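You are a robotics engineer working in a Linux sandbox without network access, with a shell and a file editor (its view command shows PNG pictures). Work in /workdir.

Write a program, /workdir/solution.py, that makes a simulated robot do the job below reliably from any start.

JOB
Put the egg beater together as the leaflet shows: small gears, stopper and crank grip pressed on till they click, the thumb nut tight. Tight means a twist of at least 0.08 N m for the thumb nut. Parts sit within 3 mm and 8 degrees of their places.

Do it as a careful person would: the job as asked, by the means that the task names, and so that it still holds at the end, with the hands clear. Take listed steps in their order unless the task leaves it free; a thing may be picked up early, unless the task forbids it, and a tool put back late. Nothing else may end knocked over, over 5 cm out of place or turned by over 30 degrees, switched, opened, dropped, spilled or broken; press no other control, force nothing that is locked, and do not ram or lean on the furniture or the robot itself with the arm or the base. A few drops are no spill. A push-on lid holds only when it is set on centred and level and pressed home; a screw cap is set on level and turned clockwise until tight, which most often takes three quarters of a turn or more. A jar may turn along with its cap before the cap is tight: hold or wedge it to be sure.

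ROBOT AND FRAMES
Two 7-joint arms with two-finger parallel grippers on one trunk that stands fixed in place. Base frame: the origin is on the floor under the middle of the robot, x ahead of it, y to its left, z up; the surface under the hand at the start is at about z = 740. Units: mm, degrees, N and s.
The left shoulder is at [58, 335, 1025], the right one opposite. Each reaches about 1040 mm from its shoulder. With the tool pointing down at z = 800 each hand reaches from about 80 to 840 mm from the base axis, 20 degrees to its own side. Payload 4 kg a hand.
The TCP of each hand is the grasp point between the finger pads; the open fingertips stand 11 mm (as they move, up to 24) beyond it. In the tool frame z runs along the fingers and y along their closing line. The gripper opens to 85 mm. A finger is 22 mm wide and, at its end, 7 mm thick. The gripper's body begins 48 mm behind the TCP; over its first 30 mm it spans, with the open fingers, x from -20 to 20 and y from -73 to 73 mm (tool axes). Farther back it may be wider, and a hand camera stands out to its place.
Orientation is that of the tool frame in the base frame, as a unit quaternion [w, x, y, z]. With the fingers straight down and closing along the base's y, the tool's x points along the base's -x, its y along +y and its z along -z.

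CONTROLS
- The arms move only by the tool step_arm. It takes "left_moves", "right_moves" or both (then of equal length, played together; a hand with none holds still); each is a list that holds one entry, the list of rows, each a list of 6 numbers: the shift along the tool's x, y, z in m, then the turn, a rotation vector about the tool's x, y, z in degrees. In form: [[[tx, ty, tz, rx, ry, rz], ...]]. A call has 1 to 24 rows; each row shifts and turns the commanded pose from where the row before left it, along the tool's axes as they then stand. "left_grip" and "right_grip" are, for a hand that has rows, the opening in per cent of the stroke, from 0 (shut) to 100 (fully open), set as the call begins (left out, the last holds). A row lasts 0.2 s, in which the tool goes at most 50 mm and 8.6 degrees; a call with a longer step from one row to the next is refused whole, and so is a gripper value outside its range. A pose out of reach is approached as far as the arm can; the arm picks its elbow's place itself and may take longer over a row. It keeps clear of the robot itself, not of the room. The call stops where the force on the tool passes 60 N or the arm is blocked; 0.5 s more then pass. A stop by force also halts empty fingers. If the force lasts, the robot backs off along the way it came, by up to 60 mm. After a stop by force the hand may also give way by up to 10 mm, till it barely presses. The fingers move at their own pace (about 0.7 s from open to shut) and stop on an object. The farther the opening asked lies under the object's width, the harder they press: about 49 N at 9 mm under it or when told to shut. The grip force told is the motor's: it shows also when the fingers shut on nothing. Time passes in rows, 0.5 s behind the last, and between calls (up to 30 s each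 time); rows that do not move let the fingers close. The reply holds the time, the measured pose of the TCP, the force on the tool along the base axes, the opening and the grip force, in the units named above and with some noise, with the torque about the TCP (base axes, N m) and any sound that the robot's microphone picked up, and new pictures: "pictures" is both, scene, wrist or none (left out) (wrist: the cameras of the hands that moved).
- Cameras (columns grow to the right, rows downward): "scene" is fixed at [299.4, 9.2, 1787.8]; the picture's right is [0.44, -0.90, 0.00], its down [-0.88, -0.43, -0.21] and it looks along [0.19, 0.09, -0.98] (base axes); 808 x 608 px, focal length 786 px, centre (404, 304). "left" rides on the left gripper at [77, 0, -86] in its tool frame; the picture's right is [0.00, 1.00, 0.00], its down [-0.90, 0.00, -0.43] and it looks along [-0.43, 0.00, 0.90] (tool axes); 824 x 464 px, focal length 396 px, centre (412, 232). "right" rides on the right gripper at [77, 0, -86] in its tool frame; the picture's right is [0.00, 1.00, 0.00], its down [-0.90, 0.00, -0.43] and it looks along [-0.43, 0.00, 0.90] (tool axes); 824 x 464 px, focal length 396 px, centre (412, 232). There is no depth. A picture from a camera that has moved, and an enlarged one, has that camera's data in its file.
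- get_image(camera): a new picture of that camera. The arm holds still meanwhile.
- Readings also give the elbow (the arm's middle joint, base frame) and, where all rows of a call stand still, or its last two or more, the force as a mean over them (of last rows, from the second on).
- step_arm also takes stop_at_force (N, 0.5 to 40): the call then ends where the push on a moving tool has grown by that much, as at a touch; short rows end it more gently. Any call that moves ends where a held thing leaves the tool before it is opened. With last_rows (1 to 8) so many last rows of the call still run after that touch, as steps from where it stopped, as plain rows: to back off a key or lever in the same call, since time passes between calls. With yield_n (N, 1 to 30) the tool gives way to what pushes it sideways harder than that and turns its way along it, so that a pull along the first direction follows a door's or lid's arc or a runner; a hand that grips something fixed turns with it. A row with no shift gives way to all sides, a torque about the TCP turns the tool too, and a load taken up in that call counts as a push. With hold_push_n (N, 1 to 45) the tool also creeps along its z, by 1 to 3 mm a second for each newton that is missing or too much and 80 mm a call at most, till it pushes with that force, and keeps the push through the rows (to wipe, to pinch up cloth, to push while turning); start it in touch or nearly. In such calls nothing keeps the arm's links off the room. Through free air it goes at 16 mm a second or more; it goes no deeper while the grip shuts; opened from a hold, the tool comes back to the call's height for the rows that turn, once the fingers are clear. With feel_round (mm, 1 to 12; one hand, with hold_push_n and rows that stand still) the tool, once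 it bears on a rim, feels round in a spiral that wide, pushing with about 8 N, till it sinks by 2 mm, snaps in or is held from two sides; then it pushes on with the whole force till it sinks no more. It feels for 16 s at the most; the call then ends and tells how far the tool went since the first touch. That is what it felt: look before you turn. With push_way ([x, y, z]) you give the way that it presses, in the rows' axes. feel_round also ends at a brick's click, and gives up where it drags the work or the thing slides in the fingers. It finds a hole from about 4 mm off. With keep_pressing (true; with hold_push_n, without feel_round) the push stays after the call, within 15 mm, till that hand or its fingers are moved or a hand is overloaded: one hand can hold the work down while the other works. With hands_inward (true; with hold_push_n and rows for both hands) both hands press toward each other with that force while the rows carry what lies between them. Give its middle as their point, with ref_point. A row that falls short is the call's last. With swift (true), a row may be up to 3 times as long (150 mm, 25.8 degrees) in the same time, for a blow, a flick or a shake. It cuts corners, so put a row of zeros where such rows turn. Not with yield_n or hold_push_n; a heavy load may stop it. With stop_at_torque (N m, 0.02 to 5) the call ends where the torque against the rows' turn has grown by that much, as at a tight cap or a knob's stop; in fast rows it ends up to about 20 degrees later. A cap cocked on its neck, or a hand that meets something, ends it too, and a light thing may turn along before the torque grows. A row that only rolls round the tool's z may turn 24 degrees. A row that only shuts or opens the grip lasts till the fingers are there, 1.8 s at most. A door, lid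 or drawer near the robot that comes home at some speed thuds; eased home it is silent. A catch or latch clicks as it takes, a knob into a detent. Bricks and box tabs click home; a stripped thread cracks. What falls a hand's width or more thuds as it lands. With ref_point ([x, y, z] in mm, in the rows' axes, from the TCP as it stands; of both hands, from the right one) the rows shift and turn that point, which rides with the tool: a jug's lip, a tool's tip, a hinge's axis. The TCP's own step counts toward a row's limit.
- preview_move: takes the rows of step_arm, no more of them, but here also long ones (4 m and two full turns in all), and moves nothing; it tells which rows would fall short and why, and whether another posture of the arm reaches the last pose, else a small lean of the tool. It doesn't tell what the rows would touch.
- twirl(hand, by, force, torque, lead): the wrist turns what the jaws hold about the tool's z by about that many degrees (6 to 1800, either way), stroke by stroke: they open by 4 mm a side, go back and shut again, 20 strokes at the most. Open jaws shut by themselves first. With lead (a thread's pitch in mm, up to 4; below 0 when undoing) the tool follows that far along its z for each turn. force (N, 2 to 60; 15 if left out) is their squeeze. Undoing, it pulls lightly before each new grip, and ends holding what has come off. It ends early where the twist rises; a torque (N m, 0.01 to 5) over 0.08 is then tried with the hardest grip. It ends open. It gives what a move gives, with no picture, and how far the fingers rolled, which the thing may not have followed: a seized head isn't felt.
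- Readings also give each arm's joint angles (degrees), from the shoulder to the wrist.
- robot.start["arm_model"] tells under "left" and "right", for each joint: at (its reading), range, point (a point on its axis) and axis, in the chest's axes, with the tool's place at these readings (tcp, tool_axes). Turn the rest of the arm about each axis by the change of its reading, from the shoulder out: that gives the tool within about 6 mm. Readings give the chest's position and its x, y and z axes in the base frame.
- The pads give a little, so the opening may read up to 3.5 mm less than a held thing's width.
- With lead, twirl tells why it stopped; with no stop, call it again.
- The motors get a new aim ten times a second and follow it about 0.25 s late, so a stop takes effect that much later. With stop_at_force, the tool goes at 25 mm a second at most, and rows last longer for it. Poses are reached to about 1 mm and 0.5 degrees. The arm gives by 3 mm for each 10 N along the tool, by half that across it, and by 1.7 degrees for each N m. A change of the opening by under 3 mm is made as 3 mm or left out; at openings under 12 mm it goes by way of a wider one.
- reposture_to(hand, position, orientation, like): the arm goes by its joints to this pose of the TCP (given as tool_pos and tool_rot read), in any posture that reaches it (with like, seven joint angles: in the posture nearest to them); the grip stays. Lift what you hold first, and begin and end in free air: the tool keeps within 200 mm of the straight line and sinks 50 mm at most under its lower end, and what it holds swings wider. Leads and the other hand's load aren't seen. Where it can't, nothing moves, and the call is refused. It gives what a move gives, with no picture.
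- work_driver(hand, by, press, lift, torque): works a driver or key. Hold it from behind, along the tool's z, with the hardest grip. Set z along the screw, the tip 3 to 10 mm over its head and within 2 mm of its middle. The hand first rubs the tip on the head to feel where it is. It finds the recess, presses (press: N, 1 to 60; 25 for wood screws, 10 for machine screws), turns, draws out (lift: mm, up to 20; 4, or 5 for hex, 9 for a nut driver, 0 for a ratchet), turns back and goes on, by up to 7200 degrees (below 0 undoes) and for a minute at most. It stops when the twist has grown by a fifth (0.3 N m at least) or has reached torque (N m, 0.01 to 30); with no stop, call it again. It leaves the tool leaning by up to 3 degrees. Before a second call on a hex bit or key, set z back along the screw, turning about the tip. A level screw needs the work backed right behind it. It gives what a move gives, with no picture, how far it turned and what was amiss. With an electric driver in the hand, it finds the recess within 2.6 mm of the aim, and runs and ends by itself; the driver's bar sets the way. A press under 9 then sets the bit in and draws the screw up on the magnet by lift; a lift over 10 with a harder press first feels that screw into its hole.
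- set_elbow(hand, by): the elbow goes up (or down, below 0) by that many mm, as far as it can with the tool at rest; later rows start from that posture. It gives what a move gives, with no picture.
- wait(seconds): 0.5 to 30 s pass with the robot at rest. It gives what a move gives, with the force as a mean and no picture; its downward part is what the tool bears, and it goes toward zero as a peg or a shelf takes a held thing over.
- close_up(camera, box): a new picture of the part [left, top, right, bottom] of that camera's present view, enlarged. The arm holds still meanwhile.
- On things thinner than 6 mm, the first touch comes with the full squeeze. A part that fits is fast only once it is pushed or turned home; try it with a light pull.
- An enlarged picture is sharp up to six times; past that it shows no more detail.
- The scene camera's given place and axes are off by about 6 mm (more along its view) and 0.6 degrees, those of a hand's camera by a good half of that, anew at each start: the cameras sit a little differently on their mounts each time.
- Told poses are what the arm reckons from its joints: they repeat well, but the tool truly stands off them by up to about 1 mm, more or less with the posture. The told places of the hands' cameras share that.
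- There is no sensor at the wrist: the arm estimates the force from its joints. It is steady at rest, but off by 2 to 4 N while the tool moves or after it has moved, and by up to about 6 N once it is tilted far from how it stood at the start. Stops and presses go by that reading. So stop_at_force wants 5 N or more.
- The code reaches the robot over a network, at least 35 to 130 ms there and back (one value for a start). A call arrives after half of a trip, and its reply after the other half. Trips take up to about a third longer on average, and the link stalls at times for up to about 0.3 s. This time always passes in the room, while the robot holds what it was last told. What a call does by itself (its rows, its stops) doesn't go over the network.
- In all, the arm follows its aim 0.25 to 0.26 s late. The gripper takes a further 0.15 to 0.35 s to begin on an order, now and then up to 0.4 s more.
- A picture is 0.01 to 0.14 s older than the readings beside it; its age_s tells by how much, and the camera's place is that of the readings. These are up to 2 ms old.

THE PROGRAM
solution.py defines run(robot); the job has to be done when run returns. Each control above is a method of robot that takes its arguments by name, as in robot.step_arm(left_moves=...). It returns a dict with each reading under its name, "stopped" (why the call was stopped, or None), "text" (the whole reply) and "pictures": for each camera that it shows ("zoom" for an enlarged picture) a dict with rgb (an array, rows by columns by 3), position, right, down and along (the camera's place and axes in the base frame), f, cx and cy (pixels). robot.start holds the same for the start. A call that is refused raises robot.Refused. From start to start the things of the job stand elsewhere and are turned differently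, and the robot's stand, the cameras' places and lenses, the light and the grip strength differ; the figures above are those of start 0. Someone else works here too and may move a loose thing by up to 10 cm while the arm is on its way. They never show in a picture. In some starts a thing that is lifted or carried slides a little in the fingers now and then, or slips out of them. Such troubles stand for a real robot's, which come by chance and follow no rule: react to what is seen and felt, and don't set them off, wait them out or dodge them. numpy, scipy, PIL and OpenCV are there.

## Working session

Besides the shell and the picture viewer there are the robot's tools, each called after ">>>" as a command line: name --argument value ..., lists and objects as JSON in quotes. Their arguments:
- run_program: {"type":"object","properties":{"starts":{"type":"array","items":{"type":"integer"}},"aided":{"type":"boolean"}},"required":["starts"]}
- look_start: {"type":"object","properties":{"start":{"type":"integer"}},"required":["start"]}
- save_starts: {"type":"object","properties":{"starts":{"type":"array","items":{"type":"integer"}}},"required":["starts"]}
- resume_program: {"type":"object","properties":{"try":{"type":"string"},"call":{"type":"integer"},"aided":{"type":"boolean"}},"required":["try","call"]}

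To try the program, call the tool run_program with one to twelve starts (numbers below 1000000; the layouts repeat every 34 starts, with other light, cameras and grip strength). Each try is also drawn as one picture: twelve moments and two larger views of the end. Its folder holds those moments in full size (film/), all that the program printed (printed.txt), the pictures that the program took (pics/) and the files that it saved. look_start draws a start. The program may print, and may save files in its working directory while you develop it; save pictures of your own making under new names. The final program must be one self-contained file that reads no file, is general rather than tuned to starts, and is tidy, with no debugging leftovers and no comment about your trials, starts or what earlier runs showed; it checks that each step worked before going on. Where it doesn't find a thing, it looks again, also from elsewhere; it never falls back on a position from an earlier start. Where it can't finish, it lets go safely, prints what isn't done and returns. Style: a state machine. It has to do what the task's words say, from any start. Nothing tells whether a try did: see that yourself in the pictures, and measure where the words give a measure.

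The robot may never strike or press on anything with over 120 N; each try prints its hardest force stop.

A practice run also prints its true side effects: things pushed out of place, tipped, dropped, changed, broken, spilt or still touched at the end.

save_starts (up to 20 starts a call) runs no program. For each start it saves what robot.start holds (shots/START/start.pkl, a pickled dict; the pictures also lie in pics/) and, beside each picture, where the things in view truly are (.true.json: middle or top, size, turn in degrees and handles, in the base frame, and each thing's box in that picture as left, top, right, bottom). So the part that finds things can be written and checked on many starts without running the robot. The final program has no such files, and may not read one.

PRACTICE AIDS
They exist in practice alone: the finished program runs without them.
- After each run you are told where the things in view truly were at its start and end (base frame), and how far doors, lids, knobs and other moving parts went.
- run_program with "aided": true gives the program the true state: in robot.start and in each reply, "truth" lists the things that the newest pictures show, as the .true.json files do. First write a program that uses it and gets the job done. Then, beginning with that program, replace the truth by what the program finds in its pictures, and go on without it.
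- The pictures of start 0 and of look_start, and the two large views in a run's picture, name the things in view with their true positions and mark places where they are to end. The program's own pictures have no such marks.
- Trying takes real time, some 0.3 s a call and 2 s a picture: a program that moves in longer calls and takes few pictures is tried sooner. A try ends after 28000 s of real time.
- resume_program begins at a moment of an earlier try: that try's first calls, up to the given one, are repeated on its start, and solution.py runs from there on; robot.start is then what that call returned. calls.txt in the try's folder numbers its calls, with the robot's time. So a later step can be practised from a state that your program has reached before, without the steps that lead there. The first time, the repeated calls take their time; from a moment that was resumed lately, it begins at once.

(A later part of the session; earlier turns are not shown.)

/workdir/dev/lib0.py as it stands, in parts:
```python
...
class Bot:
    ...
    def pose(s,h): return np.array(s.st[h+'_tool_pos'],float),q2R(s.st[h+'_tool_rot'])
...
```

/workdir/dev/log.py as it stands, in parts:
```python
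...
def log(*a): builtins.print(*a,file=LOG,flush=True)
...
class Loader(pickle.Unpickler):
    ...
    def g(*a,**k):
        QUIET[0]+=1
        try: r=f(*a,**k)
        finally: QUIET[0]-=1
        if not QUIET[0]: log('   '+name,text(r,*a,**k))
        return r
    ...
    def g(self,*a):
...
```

```bash
cd /workdir && cat > lg.sh <<'X'
#!/bin/bash
# lg.sh run start [from-pattern] [n lines] [width]
f=/workdir/runs/$(printf %03d $1)_start$2/log.txt
sed -n "/${3:-next_step}/,\$p" $f | sed -E 's/\[ +/[/g; s/ +/ /g; s/ M\[[^]]*\]//; s/step_arm //; s/fit_closely/fc/; s/ t0.0@-?[0-9]+//; s/([0-9]\.[0-9])[0-9]/\1/g; s/; the commanded pose.*//; s/ g[0-9.]+ / /; s/(left|right)_grip?/g/' | grep -v '^== \(next_step\|choose_grasp\|carry\|set_down\)\|preview short' | uniq | head -${4:-100} | cut -c1-${5:-170}
X
./lg.sh 24 10 '== align @3[89]' 34; echo; ./lg.sh 24 23 '== align @[78][0-9][0-9].*grip' 22; echo;  ./lg.sh 24 31 '== align @[78][0-9][0-9].*grip' 22
```

```text
== align @398 t1054 stopper pressed in 
 fc stopper v87 f5 [445.0 22.4 840.1] t3.3@33 y175.9 d[-1.1 -1.0 -2.4] a10.2 ok 0.8
 fc deck v88 f3 [427.1 -54.1 833. ] y106.2 d[0.4 1.1 0. ] a0.0 ok 0.9
 fit deck v88 f4 [427.1 -54.1 833.0] y106.2 d[0. 0. 0.0] a0.0 ok 0.9
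 height 8.1
 #405 l {'stop_at_f': 8.0} -> [445.2 22.6 863.9] F[0. 0. 1.1] gap 23.5 TOUCH 
 height 2.1
 #406 l {'stop_at_f': 8.0} -> [445.7 22.7 864. ] F[-1.1 0.4 0.3] gap 23.5 TOUCH 
 height 2.1
 #407 l {'stop_at_f': 12.0} -> [445.7 22.3 863.9] F[-2.3 0.9 9.9] gap 23.5 
 height 2.1
 #408 l {'g': 40.0} -> [446.1 22.1 863.9] F[-0.6 -0.8 -0.2] gap 34.4 
== check @409 t1077 stopper pressed in 
 fc deck v89,90 f3 [427.3 -54.2 833. ] y106.2 d[0.1 -0.1 0. ] a0.0 ok 0.9
 fit deck v89,90 f4 [427.3 -54.2 832.9] y106.2 d[-0.0 -0. -0.0] a0.0 ok 0.9
 fc stopper v89,90 f6 [446.0 24.7 829.1 ] t6.1@-89 y176.6 d[-1.1 2.1 -0.9] a6.4 ok 0.7
== judge @415 t1083 stopper pressed in offset [1.6 1.1] tilt 6.1 fastened False
== press @415 t1083 stopper pressed in 
 #417 l {'g': 0.0} -> [446.2 23.4 896.4] F[1.1 -0.7 -0.1] gap 0.0 
 #419 l {'stop_at_f': 6.0} -> [446.5 22.4 871.5] F[-0.7 -1.1 3.3] gap 0.0 
 #420 l {'hold_push': 25.0} -> [446.9 22.2 870. ] F[-3.6 2.3 24.3] gap 0.0 heard: snap
== check @421 t1098 stopper pressed in 
 fc deck v91,92 f3 [427.9 -54.6 833. ] y106.1 d[0.6 -0.4 0. ] a0.1 ok 0.9
 fit deck v91,92 f4 [427.9 -54.6 832.8] y106.1 d[-0.0 0.0 -0.1] a0.0 ok 0.9
 fc stopper v91,92 f6 [448.4 22.5 828.6] t5.2@163 y176.5 d[1.6 -1.7 -0.3] a9.2 ok 0.8
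 recognise stopper v93,94 0.3 [441.2 13.0 840.0] t92.7@58 y-33.4
== recover @433 t1110 stopper pressed in TROUBLE the stopper is not to be seen in its place at check:2255
== look_afresh @435 t1112 stopper pressed in 
 find_large deck plate 0.9 [426.9 -56.3 832.8] y106.0
 fc deck v95,96 f3 [426.9 -56.3 833. ] y106.0 d[0.0 -0.0 0. ] a0.0 ok 0.7
 fit deck v95,96 f4 [426.9 -56.3 833.0] y106.0 d[0. 0. 0.0] a0.0 ok 0.7
== take_stock @466 t1143 stopper pressed in 
 find_large mat 0.9 [458.3 112.1 740. ] y-1.1
 fit leaflet v97,98,99,100 f3 [708.9 155.2 740. ] y7.8 d[0.6 -0.8 0. ] a0.2 ok 0.9

== align @804 t1917 crank grip pressed on 
 fc crank grip v136 f5 [495.3 101.6 879.7] t0.5@45 y-24.1 d[0.2 0.1 0.9] a19.8 ok 0.9
 fc deck v137 f3 [489.4 43.7 833. ] y85.5 d[0.2 0.0 0. ] a0.1 ok 0.8
 fit deck v137 f4 [489.2 44.5 832.1] y85.5 d[-0.2 0.8 -0.8] a0.0 ok 1.0
 fc crank wheel v137 f3 [489.4 44.1 836.1] y85.3 d[-0.3 -0.4 0. ] a0.2 ok 0.8
 height 17.9
 #813 l {'stop_at_f': 8.0} -> [493.9 92.9 902.4] F[-2.4 0.8 2.1] gap 22.3 TOUCH 
 height 2.1
 #814 l {'stop_at_f': 8.0} -> [493.6 93.8 901.2] F[-0.5 -0.6 1.9] gap 22.3 TOUCH heard: snap
 height 1.0
 #815 l {'g': 38.8} -> [493.4 92.6 900.2] F[-2.4 2.2 0.4] gap 33.6 
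== check @816 t1940 crank grip pressed on 
 fc deck v138,139 f3 [489.2 43.7 833. ] y85.5 d[-0.0 -0.8 0. ] a0.0 ok 0.9
 fit deck v138,139 f4 [489.1 43.7 832.7 ] y85.5 d[-0.0 0.0 -0.3 ] a0.0 ok 0.9
 fc crank grip v138,139 f6 [494.5 100.7 856.9] t0.1@84 y-24.0 d[-0.2 -1.6 1.2] a0.3 ok 0.9
 fc crank wheel v138,139 f3 [489. 43.0 836.7 ] y84.8 d[-0.3 -0.3 0. ] a0.5 ok 0.8
 recognise crank grip v140,141 0.2 [513.5 111.4 833.2] t16.9@154 y15.2
== recover @828 t1952 crank grip pressed on TROUBLE the crank grip is not to be seen in its place at check:2255
== look_afresh @828 t1952 crank grip pressed on 
 find_large deck plate 0.9 [489.1 43.7 832.7 ] y85.5
 fc deck v142,143 f3 [489.0 43.7 833. ] y85.5 d[-0.0 -0.0 0. ] a0.0 ok 0.9
 fit deck v142,143 f4 [489.0 43.7 833.0] y85.5 d[-0. 0. 0.0] a0.0 ok 0.9

== align @810 t1858 crank grip pressed on 
 fc crank grip v135 f5 [443.7 120.0 879.5] t0.1@-47 y-0.2 d[0. 2.6 0.1] a6.9 ok 0.9
 fc deck v136 f3 [436.0 59.9 833. ] y83.3 d[-0.1 0.8 0. ] a0.0 ok 0.9
 fit deck v136 f4 [436.1 60.1 832.8] y83.3 d[0.0 0.2 -0.1] a0.0 ok 0.9
 fc crank wheel v136 f3 [435.9 61.0 836.8] y83.4 d[-0.8 0.9 0. ] a0.3 ok 0.6
 height 17.9
 #819 l {'stop_at_f': 8.0} -> [441. 104.7 898.7] F[1.4 0.9 3.6] gap 22.4 TOUCH 
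 height 1.7
 #820 l {'stop_at_f': 8.0} -> [442. 104.2 898.6] F[1.3 2. 4. ] gap 22.4 TOUCH 
 height 1.7
 #821 l {'stop_at_f': 12.0} -> [441.2 104.6 897.7] F[2.2 2.1 13. ] gap 22.4 
 height 0.8
 #822 l {'g': 38.8} -> [441.5 104.3 898.5] F[1.5 0.7 0.4] gap 32.7 
== check @823 t1883 crank grip pressed on 
 fc deck v137,138 f3 [436.1 59.1 833. ] y83.3 d[0.0 -1.0 0. ] a0.1 ok 0.9
 fit deck v137,138 f4 [436.1 59.1 832.8] y83.3 d[-0.0 0.0 -0.1] a0.0 ok 0.9
 fc crank grip v137,138 f6 [442.7 116.4 858.5] t0.3@117 y-0.6 d[0.1 -1.4 2.8] a0.8 ok 0.9
 fc crank wheel v137,138 f3 [435.7 58.9 836.8] y83.2 d[-0.1 -1.0 0. ] a0.2 ok 0.8
== judge @829 t1889 crank grip pressed on offset [0.1 3.6] tilt 0.3 fastened False
== press @829 t1889 crank grip pressed on 
 #831 l {'g': 0.0} -> [443.2 116.9 941.3] F[0.6 1.2 0.7] gap 0.0 
 #833 l {'stop_at_f': 6.0} -> [442.9 116.4 915.3] F[1.5 -0.5 0.9] gap 0.0 
```

```bash
cd /workdir && ./lg.sh 24 11 '== pick' 125 150 | grep -v '^ fit deck\|== locate\|{.g.:'
```

```text
== pick @127 t516 deck on the tub right cost 1.4 w14L20 relay False way [0. 0. 1.] tool-tilt 20
 fc deck v36 f3 [698.4 88.8 759.2] y93.7 d[-0.0 -0.0 0. ] a0.7 ok 0.8
 #132 r {'stop_at_f': 9.0} -> [696.1 86.4 794.3] F[3.7 1.4 1.1] gap 24.4 
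== align @136 t528 deck on the tub 
 fc deck v37 f5 [744.8 -97.7 849.8 ] t0.2@62 y91.8 d[-1.1 0.3 0.5] a0.6 ok 0.9
 height 10.5
 #141 r {'stop_at_f': 8.0} -> [742.9 -101. 874.9] F[1.7 1.2 -0.8] gap 14.1 
 height 7.4
 #145 r {'stop_at_f': 8.0} -> [743.9 -100.3 868.1] F[0.6 0.9 6.3] gap 14.1 
 height 0.6
== check @147 t544 deck on the tub 
 fc deck v38,39 f6 [745.9 -97.8 833.1] t0.1@156 y91.1 d[0.1 0.1 -0.4] a0.3 ok 0.9
== judge @153 t549 deck on the tub offset [0.8 0.1] tilt 0.1 fastened False
 recognise whisk v40,41 0.8 [560.6 -71.9 770.9] t79.4@137 y35.4
== pick @159 t555 first whisk in its hole right cost 2.7 w8L30 relay False way [0. 0. 1.] tool-tilt 50
 fc whisk v42 f3 [560.2 -71.8 771.2 ] t79.4@137 y35.4 d[-0.4 0.0 -0.1] a0.0 ok 0.9
 #164 r {'stop_at_f': 9.0} -> [538. -51.9 783. ] F[0.2 2.6 0.1] gap 18.5 
== align @169 t573 first whisk in its hole 
 fc whisk v43 f5 [744.2 -51.2 901.5] t2.7@-159 y-156.9 d[-1.6 1.1 -3.9] a23.3 ok 0.9
 fc deck v44 f3 [745.9 -97.6 833. ] y91.1 d[0.0 0.2 0. ] a0.0 ok 0.8
 height 64.7
 #175 r {'stop_at_f': 8.0} -> [742.1 -53.6 876.9] F[1.6 1.6 0.1] gap 8.1 
 height 8.5
 #179 r {'stop_at_f': 8.0} -> [743. -53.7 867. ] F[0.2 2. 3.8] gap 8.1 
 height -1.3
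== check @181 t593 first whisk in its hole 
 fc deck v45,46 f3 [745.7 -97.3 833. ] y91.1 d[-0.2 0.3 0. ] a0.0 ok 0.8
 fc whisk v45,46 f6 [745.7 -53.3 832.1] t0.5@-15 y-157.1 d[0.0 -0.4 0.1] a0.8 ok 0.9
== judge @187 t599 first whisk in its hole offset [0.9 -1.2] tilt 0.5 fastened False
 recognise whisk v47,48 0.7 [526.5 -240.1 771.2] t79.6@13 y-15.7
== pick @193 t606 second whisk in its hole right cost 3.9 w8L-50 relay False way [0. 0. 1.] tool-tilt 30
 fc whisk v49 f3 [526.9 -240.0 771.4] t79.6@13 y-3.7 d[0.3 0.0 -0.0] a2.6 ok 0.7
 #199 r {'stop_at_f': 9.0} -> [553.3 -232.7 786.5] F[0.6 3.4 0.4] gap 17.8 
== align @203 t624 second whisk in its hole 
 fc whisk v50 f5 [745.4 -141.9 904.3] t0.2@19 y4.4 d[-1.4 0.5 1.1] a3.5 ok 0.7
 fc deck v51 f3 [744.8 -97.8 833. ] y91.1 d[-0.8 -0.3 0. ] a0.0 ok 0.9
 height 64.6
 #209 r {'stop_at_f': 8.0} -> [736.8 -143.1 868.6] F[2.4 1.8 -0.3] gap 8.1 
 height 6.9
 #213 r {'stop_at_f': 8.0} -> [737.4 -142.1 861.8] F[3.7 0.3 6.6] gap 8.1 
 height 0.1
== check @215 t641 second whisk in its hole 
 fc deck v52,53 f3 [745.4 -97.4 833. ] y91.2 d[0.5 0.3 0. ] a0.1 ok 0.8
 fc whisk v52,53 f6 [746.2 -141.1 831.8] t1.0@-25 y4.5 d[-0.6 -0.0 -0.9] a1.0 ok 0.8
== judge @221 t649 second whisk in its hole offset [0.3 -0.8 ] tilt 1.0 fastened False
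 recognise small gear v54,55 0.6 [781.9 -338.7 746.3] t28.3@1 y11.4
== pick @232 t666 first small gear pressed on right cost 3.2 w31L40 relay False way [0. 0. 1.] tool-tilt 12
 fc small gear v56 f3 [781.0 -338.3 747.4] t28.3@1 y11.4 d[-0.8 0.4 0.0] a0.0 ok 0.9
 #238 r {'stop_at_f': 9.0} -> [785.1 -337.4 774.9] F[1.2 2.7 -0.1] gap 41.1 
== align @242 t684 first small gear pressed on 
 fc small gear v57 f5 [744.6 -52.6 857.0] t0.7@153 y-13.4 d[0.0 0.3 -0.7] a0.5 ok 0.9
 fc deck v58 f3 [745.2 -97.5 833. ] y91.1 d[-0.2 -0.1 0. ] a0.1 ok 0.9
 fc whisk v57 f3 [745.3 -52.2 832.7] y-157.2 d[-0.0 1.3 0. ] a0.0 ok 0.7
 height 15.4
 #251 r {'stop_at_f': 8.0} -> [737.7 -48.6 866.8] F[1.6 0.7 1. ] gap 25.9 TOUCH 
 height 1.7
 #252 r {'stop_at_f': 8.0} -> [738. -48.6 866.6] F[-0.1 -0.1 7.7] gap 25.9 
 height 1.5
== check @254 t710 first small gear pressed on 
 fc deck v59,60 f3 [745.5 -97.4 833. ] y91.1 d[0.3 0.1 0. ] a0.0 ok 0.8
 fc small gear v59,60 f6 [746.2 -52.6 838.2] t0.5@-171 y-14.0 d[0. -0.2 -0.2] a0.2 ok 0.9
 fc whisk v59,60 f3 [745.9 -52.6 832.9] y-156.3 d[0.3 -0.5 0. ] a0.9 ok 0.8
== judge @260 t716 first small gear pressed on offset [0.3 1.3] tilt 0.5 fastened False
== press @260 t716 first small gear pressed on 
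 #265 reposture_to REFUSED it found no way there; nothing moved
 #269 r {'stop_at_f': 6.0} -> [752.4 -52.6 876.2] F[2.3 2. 3.3] gap 0.0 
 #270 r {'hold_push': 25.0} -> [753. -52.3 874.9] F[-3. -0.4 25.1] gap 0.0 
 #271 r {'hold_push': 45.0} -> [753.1 -52.3 873.9] F[-7.3 -1.2 45. ] gap 0.0 heard: snap
== check @272 t751 first small gear pressed on 
 fc deck v61,62 f3 [746.0 -97.2 833. ] y91.1 d[0.4 0.2 0. ] a0.0 ok 0.8
 fc small gear v61,62 f6 [746.0 -52.2 836.9] t0.1@-107 y-14.3 d[-0.6 0.2 -1.4] a0.5 ok 0.9
 fc whisk v61,62 f3 [746.0 -51.8 833.1] y-157.5 d[-0.3 0.5 0. ] a1.2 ok 0.8
== judge @280 t761 first small gear pressed on offset [0.3 -0.1] tilt 0.1 fastened True
 recognise small gear v63,64 0.9 [742.3 -452.9 747.7] y4.9
== pick @286 t769 second small gear pressed on right cost 1.6 w31L20 relay False way [0. 0. 1.] tool-tilt 20
 fc small gear v65 f3 [742.8 -453.1 748. ] y4.8 d[0.5 -0.1 -0. ] a0.0 ok 0.9
 #293 r {'stop_at_f': 9.0} -> [742.8 -450.5 775.8] F[0.3 2.5 -0.1] gap 41.4 
== align @299 t793 second small gear pressed on 
 fc small gear v66 f5 [746.0 -139.7 856.2] t0.2@157 y136.0 d[-0.4 1.4 -0.0] a0.4 ok 0.9
 fc deck v67 f3 [746.3 -97.2 833. ] y91.1 d[0.3 -0.0 0. ] a0.0 ok 0.9
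 fc whisk v66 f3 [746.9 -140.5 832.9 ] y5.1 d[-0.0 0.4 0. ] a0.8 ok 0.7
 height 15.1
 #307 r {'stop_at_f': 8.0} -> [745.7 -143.5 874.8] F[2.2 2.9 0.5] gap 26.6 TOUCH 
 height 10.4
 #308 r {'stop_at_f': 8.0} -> [745.4 -143.7 865.5] F[2.3 1.1 1.3] gap 26.6 TOUCH 
 height 1.2
== check @310 t817 second small gear pressed on 
 fc deck v68,69 f3 [746.3 -96.9 833. ] y91.1 d[-0.0 0.2 0. ] a0.0 ok 0.9
 fc small gear v68,69 f6 [747.2 -139.8 837.8] t0.4@125 y136.0 d[0.1 0.0 -0.1] a0.3 ok 0.9
 fc whisk v68,69 f3 [746.7 -140.2 832.8] y6.4 d[-0.1 0.0 0. ] a1.3 ok 0.8
== judge @318 t828 second small gear pressed on offset [0.6 1.0] tilt 0.4 fastened False
== press @318 t828 second small gear pressed on 
```

```bash
cd /workdir; ls; wc -l src/*.py
```

```text
__pycache__
build.sh
dev
lay.py
lg.sh
mont.py
pics
resume.sh
runs
shots
solution.py
src
start0
tr.sh
v
   107 src/10_geometry.py
   210 src/20_shapes.py
   313 src/30_vision.py
   222 src/40_kit.py
    44 src/45_gripper.py
    98 src/50_world.py
   233 src/60_arm.py
   171 src/65_finding.py
    55 src/70_views.py
   159 src/72_lookout.py
   252 src/75_planning.py
   135 src/80_steps.py
   406 src/90_assembly.py
  2405 total
```

```bash
cd /workdir; cat src/80_steps.py
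```

```text
# ---------------------------------------------------------------------------
# The leaflet's steps
# ---------------------------------------------------------------------------

@dataclass(eq=False)
class Step:
    """A part and its seat, which is a point of the part that an earlier step has put on.

    Heights count from the seat: the part first passes its host at entry, must find its way in at mouth, and comes
    to rest at rest. It is spun against the deck by spin and any multiple of period, and is loose sideways by play.
    """
    name: str
    kind: Kind
    host: "Step" = None
    seat: tuple = (0, 0, 0)
    entry: float = 0.0
    mouth: float = 0.0
    rest: float = 0.0
    play: float = 0.0
    spin: float = 0.0
    period: int = 15
    fastening: str = ""

    part: Thing = None
    done: bool = False
    fastened: bool = False
    fastenings_tried: int = 0
    setbacks: int = 0
    grasps_tried: list = field(default_factory=list)

    @property
    def catch(self):
        """Below this height the part has found its way in."""
        return max(self.rest + 1.3, self.mouth - 2.5)


def leaflet_steps():
    tub = Step("tub", TUB, done=True)
    deck = Step("deck on the tub", DECK, tub, (0, 0, DECK_OVER_TUB), 7.0, 6.0, play=2.0, period=180)
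    whisks = [Step(f"{which} whisk in its hole", WHISK, deck, (x, 0, 0), 62.0, 5.0)
              for which, x in (("first", WHISK_X), ("second", -WHISK_X))]
    gears = [Step(f"{which} small gear pressed on", GEAR, whisk, (0, 0, 4), 12.0, 12.0,
                  spin=15.0, period=30, fastening="press") for which, whisk in zip(("first", "second"), whisks)]
    stopper = Step("stopper pressed in", STOPPER, deck, (*FILLER, -5), 5.0, 5.0, fastening="press")
    wheel = Step("crank wheel on the post", WHEEL, deck, (0, 0, 4), 37.7, 27.7, period=360)
    collar = Step("collar on the post", COLLAR, deck, (0, 0, 23.4), 18.3, 8.3)
    nut = Step("thumb nut tight", NUT, deck, (0, 0, 32), 9.7, 9.7, rest=7.1, fastening="screw")
    grip = Step("crank grip pressed on", GRIP, wheel, (CRANK_LENGTH, 0, 18), 14.9, 14.9, fastening="press")
    return [tub, deck, *whisks, *gears, stopper, wheel, collar, nut, grip]


class Work:
    """The steps, and where what they have built stands."""

    def __init__(self, world, lookout):
        self.world, self.lookout = world, lookout
        self.steps = leaflet_steps()

    @property
    def base(self):
        """The top of the work: the deck once it is on, and the tub before."""
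        tub, deck = self.steps[:2]
        return deck.part if deck.done else tub.part

    def seat(self, step, like=None):
        """Where a step's part belongs; with like, spun as near to that pose as it may be."""
        seat = Pose(step.host.part.pose.apply(step.seat), self.base.pose.spun(step.spin).R)
        if like is None:
            return seat
        turned = bearing((seat.R.T @ like.R)[:, 0])
        return seat.spun(turned - wrap(turned, step.period) * bool(step.kind.shape.spin_period))

    def offset(self, step):
        """How far a step's part is beside its seat, and how far above it."""
        x, y, z = step.part.pose.p - self.seat(step).p
        return math.hypot(x, y), z

    def has_caught(self, step):
        """Whether a step's part stands upright on the way down to its seat."""
        aside, height = self.offset(step)
        return aside < 2.4 + 1.5 * step.play and -3.0 < height < step.catch + 0.7 and step.part.pose.tilt < 7.0

    def is_home(self, step):
        steepest = min(5.0, math.degrees(2.5 / step.kind.shape.radius))
        return self.has_caught(step) and self.offset(step)[1] < 2.2 and step.part.pose.tilt < steepest

    def build_in(self, step):
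        pose = step.part.pose
        step.part.pose = Pose((*pose.p[:2], self.seat(step).p[2]), frame(UP, pose.R[:, 0]))
        step.done = step.part.built_in = step.host.part.built_in = True

    def screens(self, but, also=None):
        things = [step.part for step in self.steps[1:] if step.done] + [also]
        return [(thing.shape, thing.pose) for thing in things if thing not in (but, None)]

    def move(self, pose, rider=None):
        """Take it that the base is at a pose, with all that is built and a part that sits on it."""
        spin = turn(UP, pose.yaw - self.base.pose.yaw)
        change = Pose(pose.p - spin @ self.base.pose.p, spin)
        for thing in [step.part for step in self.steps if step.done] + [rider] * (rider is not None):
            thing.pose = change @ thing.pose

    def track(self, views, rider=None, held=None):
        """Follow the deck as it is nudged about; tell whether the pictures show it."""
        deck = self.base
        if deck.kind is not DECK:
            return True
        start, screens = deck.pose.raised(MAT + DECK_OVER_TUB - deck.pose.p[2]), self.screens(deck, rider or held)
        pose, _ = fit_closely(deck.shape, start, views, 5.0, LEVEL, screens, 5)
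        pose, merit = fit(deck.shape, pose, views, 1.5, UPRIGHT, screens)
        if merit > PLAIN:
            self.move(pose, rider)
        return merit > PLAIN

    def track_host(self, step, views):
        """Follow the part that carries a step's seat, which has some play on the deck."""
        host = step.host.part
        if host is not self.base:
            pose, merit = fit_closely(host.shape, host.pose, views, 2.5, LEVEL, self.screens(host, step.part), 4)
            if merit > LIKELY:
                host.pose = pose

    def find(self, rider=None):
        """Look for the deck from farther off, as it has been moved."""
        deck = self.base
        if deck.kind is DECK:
            views = self.lookout.views_round(deck, distance=230.0)
            poses = [deck.pose.spun(a) for a in range(-60, 61, 3)]
            plate, merit = find_large(PLATE, poses, level_shifts(130, 130, 6), views)
            if merit > PLAIN:
                self.move(plate.pose, rider)
            if not self.track(views, rider):
                raise Trouble("the deck is not to be seen level on the tub")
```

```bash
cd /workdir; sed -n 1,420p src/90_assembly.py
```

```text
# ---------------------------------------------------------------------------
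# The state machine
# ---------------------------------------------------------------------------

class Assembly:
    """Each state is a method that returns the next one; trouble in any of them leads to recover."""

    HOVER = 9.0
    MOST_SETBACKS = 6
    PROBES = np.vstack([np.zeros(3), ring(1.0, 0.0, 6), np.zeros(3), ring(2.0, 0.0, 12)])
    PRESS_FORCES = (25.0, 45.0)
    TURN = 120
    STEADYING_FORCE = 10.0

    def __init__(self, robot):
        self.robot = robot
        self.world = World()
        self.arms = [Arm(robot, side, self.world) for side in ("left", "right")]
        self.arms[0].partner, self.arms[1].partner = self.arms[::-1]
        self.lookout = Lookout(self.world, self.arms)
        self.work = Work(self.world, self.lookout)
        self.step = self.work.steps[1]
        self.calibrated = self.relaying = self.on_the_work = False
        self.plan = self.goal = self.trouble = None
        self.twins, self.probes, self.doubts = [], [], []

    def run(self):
        self.go_on(self.survey)

    def go_on(self, state):
        while state is not None:
            try:
                state = state()
            except (Trouble, self.robot.Refused) as trouble:
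                self.trouble = trouble
                state = self.recover

    @property
    def part(self):
        return self.step.part

    @property
    def arm(self):
        return self.plan.arm

    # Getting to know the table

    def survey(self):
        self.lookout.survey()
        return self.calibrate

    def calibrate(self):
        for arm in self.arms[::-1]:
            self.lookout.calibrate(arm)
        self.calibrated = True
        return self.take_stock

    def look_afresh(self):
        self.work.find()
        self.lookout.look_afresh()
        return self.take_stock

    def take_stock(self):
        self.lookout.take_stock()
        self.work.steps[0].part = self.world.the(TUB)
        return self.next_step

    # Fetching a part

    def next_step(self):
        self.step, self.on_the_work = next((step for step in self.work.steps if not step.done), None), False
        if self.step is None:
            return self.look_it_over
        seat = self.work.seat(self.step)
        loose = [thing for thing in self.world.all(self.step.kind) if not thing.built_in]
        if not loose:
            raise Trouble(f"no loose {self.step.kind.name} is to be seen")
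        self.step.part, *self.twins = sorted(loose, key=lambda thing: thing.pose.distance(seat))
        return self.locate

    def locate(self):
        if not (self.lookout.inspect(self.part, 8.0) or self.lookout.inspect(self.part, 35.0)):
            raise Trouble(f"the {self.part.kind.name} is not where it was")
        return self.judge if self.work.has_caught(self.step) else self.choose_grasp

    def choose_grasp(self):
        step, planner = self.step, Planner(self.part, self.arms, self.step.grasps_tried)
        self.part.pose, self.on_the_work = planner.pose, False
        seat, rise = self.work.seat(step), step.entry + self.HOVER
        direct, relay = planner.to(seat, step.period, rise), None
        if direct is None or (direct.cost > 7.0 and not self.relaying):
            relay = planner.by_way_of_mat(seat, step.period, rise, np.inf if direct is None else direct.cost - 1.0)
        if direct is None and relay is None:
            if not self.twins:
                raise Trouble(f"the {step.kind.name} cannot be taken as it lies")
            step.part = self.twins.pop(0)
            return self.locate
        self.plan, self.relaying = relay or direct, relay is not None
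        return self.sight_tub if step.kind is DECK and not self.relaying else self.pick

    def sight_tub(self):
        """Measure the tub with the arm that will bring the deck, which then hides it."""
        arm, tub = self.arm, self.work.base
        arm.travel((self.plan.goal @ self.plan.holding).raised(50.0), opening=STROKE)
        pose, merit = fit_closely(tub.shape, tub.pose, [arm.look()], 5.0, LEVEL)
        if merit > PLAIN:
            tub.pose = pose
        elif self.world.shelf(self.part.pose.p) is None:
            raise Trouble("the tub is not where it was")
        return self.pick

    def pick(self):
        arm, plan, part = self.arm, self.plan, self.part
        tool = part.pose @ plan.taking
        self.step.grasps_tried.append((arm, tool))
        arm.travel(backed(tool, STAND_OFF), [tool, tool.shifted(plan.way_out * STAND_OFF)], plan.grasp.opening)
        view, screens = arm.look(part.middle, part.shape.radius + 6.0), self.world.screens(part.middle, (part,))
        pose, merit = fit_closely(part.shape, part.pose, [view], 3.0, across(view, part.pose), screens, 4)
        if merit < 0.4:
            raise Trouble(f"the {part.kind.name} is not where it was")
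        part.pose, tool = pose, pose @ plan.taking

        arm.go([backed(tool, 22.0)], 12.0)
        for _ in range(2):
            if arm.tool.distance(tool) > 1.2:
                arm.touch(tool, 3.0, 9.0)
        if arm.tool.distance(tool) > 2.5:
            raise Trouble(f"the fingers met something on their way to the {part.kind.name}")
        arm.set_gap(0.0)
        if not plan.grasp.hold.fills(arm.gap):
            raise Trouble(f"the fingers missed the {part.kind.name}")

        error = arm.tool.inverse() @ tool
        arm.load = Thing(part.kind, plan.holding.inverse().shifted(error.p * (1.0, 0.0, 1.0)))
        self.world.things.remove(part)
        arm.go([arm.tool.shifted(plan.way_out * STAND_OFF)], 10.0)
        self.probes = list(self.PROBES)
        return self.lay_down if self.relaying else self.carry

    # Handling the held part

    def require_hold(self):
        if not self.plan.grasp.hold.fills(self.arm.gap):
            raise Trouble(f"the {self.part.kind.name} has slipped out of the fingers")

    def measure_load(self):
        """See how the part sits in the fingers, in which it may slide and swivel; the picture, if it shows there."""
        arm, part = self.arm, self.part
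        self.require_hold()
        part.pose = arm.tool @ arm.load.pose
        freedom = np.column_stack([FREE[:, :3], (0, 0, 0, *arm.tool.R[:, 1]), (0, 0, 0, *part.pose.axis)])
        view = arm.look(part.middle - UP * 8.0, part.shape.radius + 14.0)
        pose, merit = fit_closely(part.shape, part.pose, [view], 2.0, freedom)
        if merit < 0.7:
            pose, merit = max((pose, merit), fit_closely(part.shape, part.pose, [view], 8.0, freedom, tries=25),
                              key=lambda result: result[1])
        if merit < 0.4:
            return None
        part.pose, arm.load.pose = pose, arm.tool.inverse() @ pose
        return view

    def height(self):
        """How far the held part is above its goal."""
        return float((self.arm.tool @ self.arm.load.pose).p[2] - self.goal.p[2])

    def lower(self, tool, height, stride):
        """Lower the held part, pushing on past light touches, till it is nearly down at a height."""
        for force in (8.0, 8.0, 12.0):
            touched = self.arm.touch(tool, stride, force)
            self.require_hold()
            if not touched or self.height() < height + 1.3:
                return

    def let_go(self):
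        arm = self.arm
        self.part.pose, arm.load = arm.tool @ arm.load.pose, None
        self.world.things.append(self.part)
        arm.set_gap(self.plan.grasp.hold.width + PLAY)
        arm.withdraw()

    def lay_down(self):
        """Lay the part on the mat, to take it anew."""
        arm, self.goal = self.arm, self.plan.goal
        tool = self.goal @ arm.load.pose.inverse()
        arm.travel(tool.raised(25.0), [tool])
        self.measure_load()
        self.lower((self.goal @ arm.load.pose.inverse()).raised(-15.0), 0.0, 2.0)
        self.let_go()
        return self.locate

    # Putting the part in its place

    def carry(self):
        arm = self.arm
        tool = self.work.seat(self.step, self.plan.goal) @ arm.load.pose.inverse()
        arm.travel(tool.raised(self.step.entry + self.HOVER), [tool])
        return self.align

    def align(self):
        """Measure the part and its seat with one camera from one place, so that the arm's errors drop out."""
        arm, step, work = self.arm, self.step, self.work
        near = self.measure_load()
        if near is None:
            raise Trouble(f"the {step.kind.name} does not show in the fingers")
        wide = near if step.kind is DECK else arm.look()
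        if not work.track([wide], held=self.part):
            self.count_setback()
            work.find()
            return self.carry
        work.track_host(step, [near if step.host.kind is WHISK else wide])
        self.goal = work.seat(step, self.part.pose)
        tool = self.goal @ arm.load.pose.inverse()
        if self.world.clearance([tool.raised(step.catch / 2)], self.plan.grasp.skin)[0] < 0.0:
            raise Trouble(f"the {step.kind.name} has slid too far in the fingers")
        arm.settle(tool.raised(step.entry + 3.0))
        return self.set_down

    def set_down(self):
        """Lower the part; where it bears on the rim, lift it and try a little to the side."""
        arm, step = self.arm, self.step
        arm.heard_click, over = False, step.mouth + 2.5
        probes, self.probes = self.probes[:7], self.probes[7:]
        for probe in probes:
            tool = self.goal.shifted(probe * (1.3 + step.play)) @ arm.load.pose.inverse()
            if self.height() > over + 2.0:
                self.lower(tool.raised(over), over, 3.0)
            if self.height() > over + 2.0:
                break
            arm.settle(tool.raised(over))
            self.lower(tool.raised(step.rest - 4.5), step.rest, 1.2)
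            if self.height() < step.catch:
                self.let_go()
                step.fastened, self.on_the_work = arm.heard_click and step.fastening == "press", True
                return self.check
            arm.go([tool.raised(over)], 4.0)
        if not self.probes:
            raise Trouble(f"the {step.kind.name} does not go into its place")
        return self.carry

    def check(self):
        """See where the part has come to lie; look closely if it doesn't seem right."""
        step, part, work = self.step, self.part, self.work
        views = self.lookout.views_round(part)
        if not work.track(views, part):
            work.find(part)
            views = self.lookout.views_round(part)
        pose, merit = fit_closely(part.shape, part.pose, views, 3.0, FREE, work.screens(part))
        if merit > PLAIN:
            part.pose = pose
        work.track_host(step, views)
        seems_right = work.has_caught(step) if step.fastening and not step.fastened else work.is_home(step)
        if not (merit > PLAIN and seems_right) and not self.lookout.inspect(part, 20.0):
            self.on_the_work = False
            raise Trouble(f"the {part.kind.name} is not to be seen in its place")
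        return self.judge

    def judge(self):
        """Decide from where the part lies what it needs next."""
        step, work = self.step, self.work
        clicked = step.fastened and step.fastening == "press"
        if clicked or (work.is_home(step) and (step.fastened or not step.fastening)):
            work.build_in(step)
            return self.next_step
        if not (step.fastening and work.has_caught(step)):
            self.count_setback()
            return self.choose_grasp
        self.on_the_work = True
        step.fastenings_tried += 1
        if step.fastenings_tried <= 3:
            return self.press if step.fastening == "press" else self.tighten
        self.doubts.append(step.name)
        work.build_in(step)
        return self.next_step

    @staticmethod
    def reach_first(options, way):
        """Bring the first arm that can to the start of its way; way gives the poses and the opening for an option."""
        for arm, tool in options[:40:5]:
            with contextlib.suppress(OutOfReach):
                (start, *onward), opening = way(tool)
                arm.travel(start, onward, opening)
                return arm, tool
        raise OutOfReach("no arm reaches the part on the work")

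    def press(self):
        """Press the part home with shut fingertips, harder and harder, till it clicks."""
        arm, tool = self.reach_first(plan_presses(self.arms, self.part, self.step.host.part),
                                     lambda pose: ([pose.raised(25.0), pose], 0.0))
        arm.heard_click = False
        arm.go([tool.raised(6.0)], 6.0)
        arm.touch(tool.raised(-2.0), 1.5, 6.0)
        for force in self.PRESS_FORCES:
            if not arm.heard_click:
                arm.bear_down([STILL] * 12, force)
        if not arm.heard_click and self.step.fastenings_tried > 1:
            arm.follow([arm.tool.raised(-3.0)], 0.5)
        arm.follow([arm.tool.raised(45.0)], 10.0)
        self.step.fastened = arm.heard_click
        return self.check

    def tighten(self):
        """Turn the nut down in strokes, bearing on it so that the tub doesn't turn along, till it takes a twist."""
        nut, step, opening = self.part, self.step, NUT.holds[0].width + PLAY

        def tool_at(grip, turned):
            return Pose((*self.work.seat(step).p[:2], nut.pose.p[2])).spun(-turned) @ grip

        arm, grip = self.reach_first(plan_strokes(self.arms, nut, self.TURN), lambda grip: (
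            [tool_at(grip, 0).raised(30.0)] + [tool_at(grip, self.TURN * k / 2) for k in range(3)], opening))

        def stroke(start, by, pace, **options):
            """Take the nut, turn it, and tell how far that went and what twist it then bore."""
            poses = [tool_at(grip, start + by * share) for share in np.linspace(0, 1, 1 + math.ceil(by / pace))]
            arm.settle(poses[0])
            arm.set_gap(0.0)
            if not NUT.holds[0].fills(arm.gap):
                raise Trouble("the fingers missed the thumb nut")
            arm.bear_down([row_between(a, b) for a, b in zip(poses, poses[1:])] + [STILL] * 3,
                          self.STEADYING_FORCE, **options)
            went, twist = poses[0].angle(arm.tool), arm.twist
            nut.pose = nut.pose.raised(-min(THREAD_PITCH * went / 360, max(self.work.offset(step)[1], 0.0)))
            arm.set_gap(opening)
            arm.go([tool_at(grip, start + went * share) for share in np.linspace(1, 0, 2 + int(went / 8))])
            return went, twist

        idle_twists = []
        for count in range(round((max(self.work.offset(step)[1], 0.0) / THREAD_PITCH + 2.5) * 360 / self.TURN)):
            if count % 4 == 0:
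                self.work.track([arm.look()], nut)
            went, twist = stroke(0, self.TURN, 8.0, stop_at_torque=0.3)
            if went > self.TURN - 4.0:
                idle_twists.append(twist)
            elif self.work.offset(step)[1] < 2.0:
                least = 0.22 + float(np.median(idle_twists[:8] or [0.0]))
                step.fastened = all(stroke(0, 12, 1.0)[1] > least for _ in range(2))
                if step.fastened:
                    break
        arm.withdraw()
        return self.check

    # Ending, well or badly

    def count_setback(self):
        self.step.setbacks += 1
        if self.step.setbacks > self.MOST_SETBACKS:
            raise Trouble("too many tries have failed")

    def free_hands(self):
        """Lay down what is still held, and take open fingers away from everything."""
        for arm in self.arms:
            if arm.load is not None and self.plan.grasp.hold.fills(arm.gap):
                with contextlib.suppress(Trouble, self.robot.Refused):
                    self.plan.goal = plan_laying_down(arm, self.plan.grasp)
                    self.lay_down()
            if arm.load is not None and self.plan.grasp.hold.fills(arm.gap):
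                arm.touch(arm.tool.raised(TABLE - arm.tool.p[2]), 4.0, 8.0)
            arm.load = None
            if arm.tool.p[2] < MAT + 200.0:
                arm.set_gap(min(arm.gap + PLAY, STROKE))
                arm.withdraw()

    def recover(self):
        step = self.step or self.work.steps[-1]
        step.setbacks += 1
        if step.setbacks > self.MOST_SETBACKS + 2:
            return self.finish
        self.free_hands()
        self.relaying = False
        if step.setbacks > self.MOST_SETBACKS or self.step is None:
            return self.finish
        if not self.calibrated:
            return self.survey
        return self.check if self.on_the_work else self.look_afresh

    def look_it_over(self):
        """Make sure that later steps have left the earlier ones as they were."""
        work = self.work
        views = self.lookout.views_round(work.base, distance=110.0)
        if not work.track(views):
            self.doubts.append(work.steps[1].name)
        for step in work.steps[2:]:
            part = step.part
            part.pose, _ = fit(part.shape, part.pose, views, 2.0, LEVEL, work.screens(part))
            hits = np.concatenate([Matches(view, part.shape, part.pose, 2.4, work.screens(part)).hits(0.8)
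                                   for view in views])
            if not work.is_home(step) or (len(hits) > 40 and hits.mean() < LIKELY):
                self.doubts.append(step.name)
        return self.finish

    def finish(self):
        for arm in self.arms:
            with contextlib.suppress(Trouble, self.robot.Refused):
                arm.go_home()
        left = [step.name for step in self.work.steps if not step.done]
        if left:
            print(f"Not done: {'; '.join(left)}. The last trouble: {self.trouble}.")
        if self.doubts:
            print(f"Could not make sure of: {'; '.join(dict.fromkeys(self.doubts))}.")
        if not left and not self.doubts:
            print("The egg beater is put together.")


def run(robot):
    Assembly(robot).run()
```

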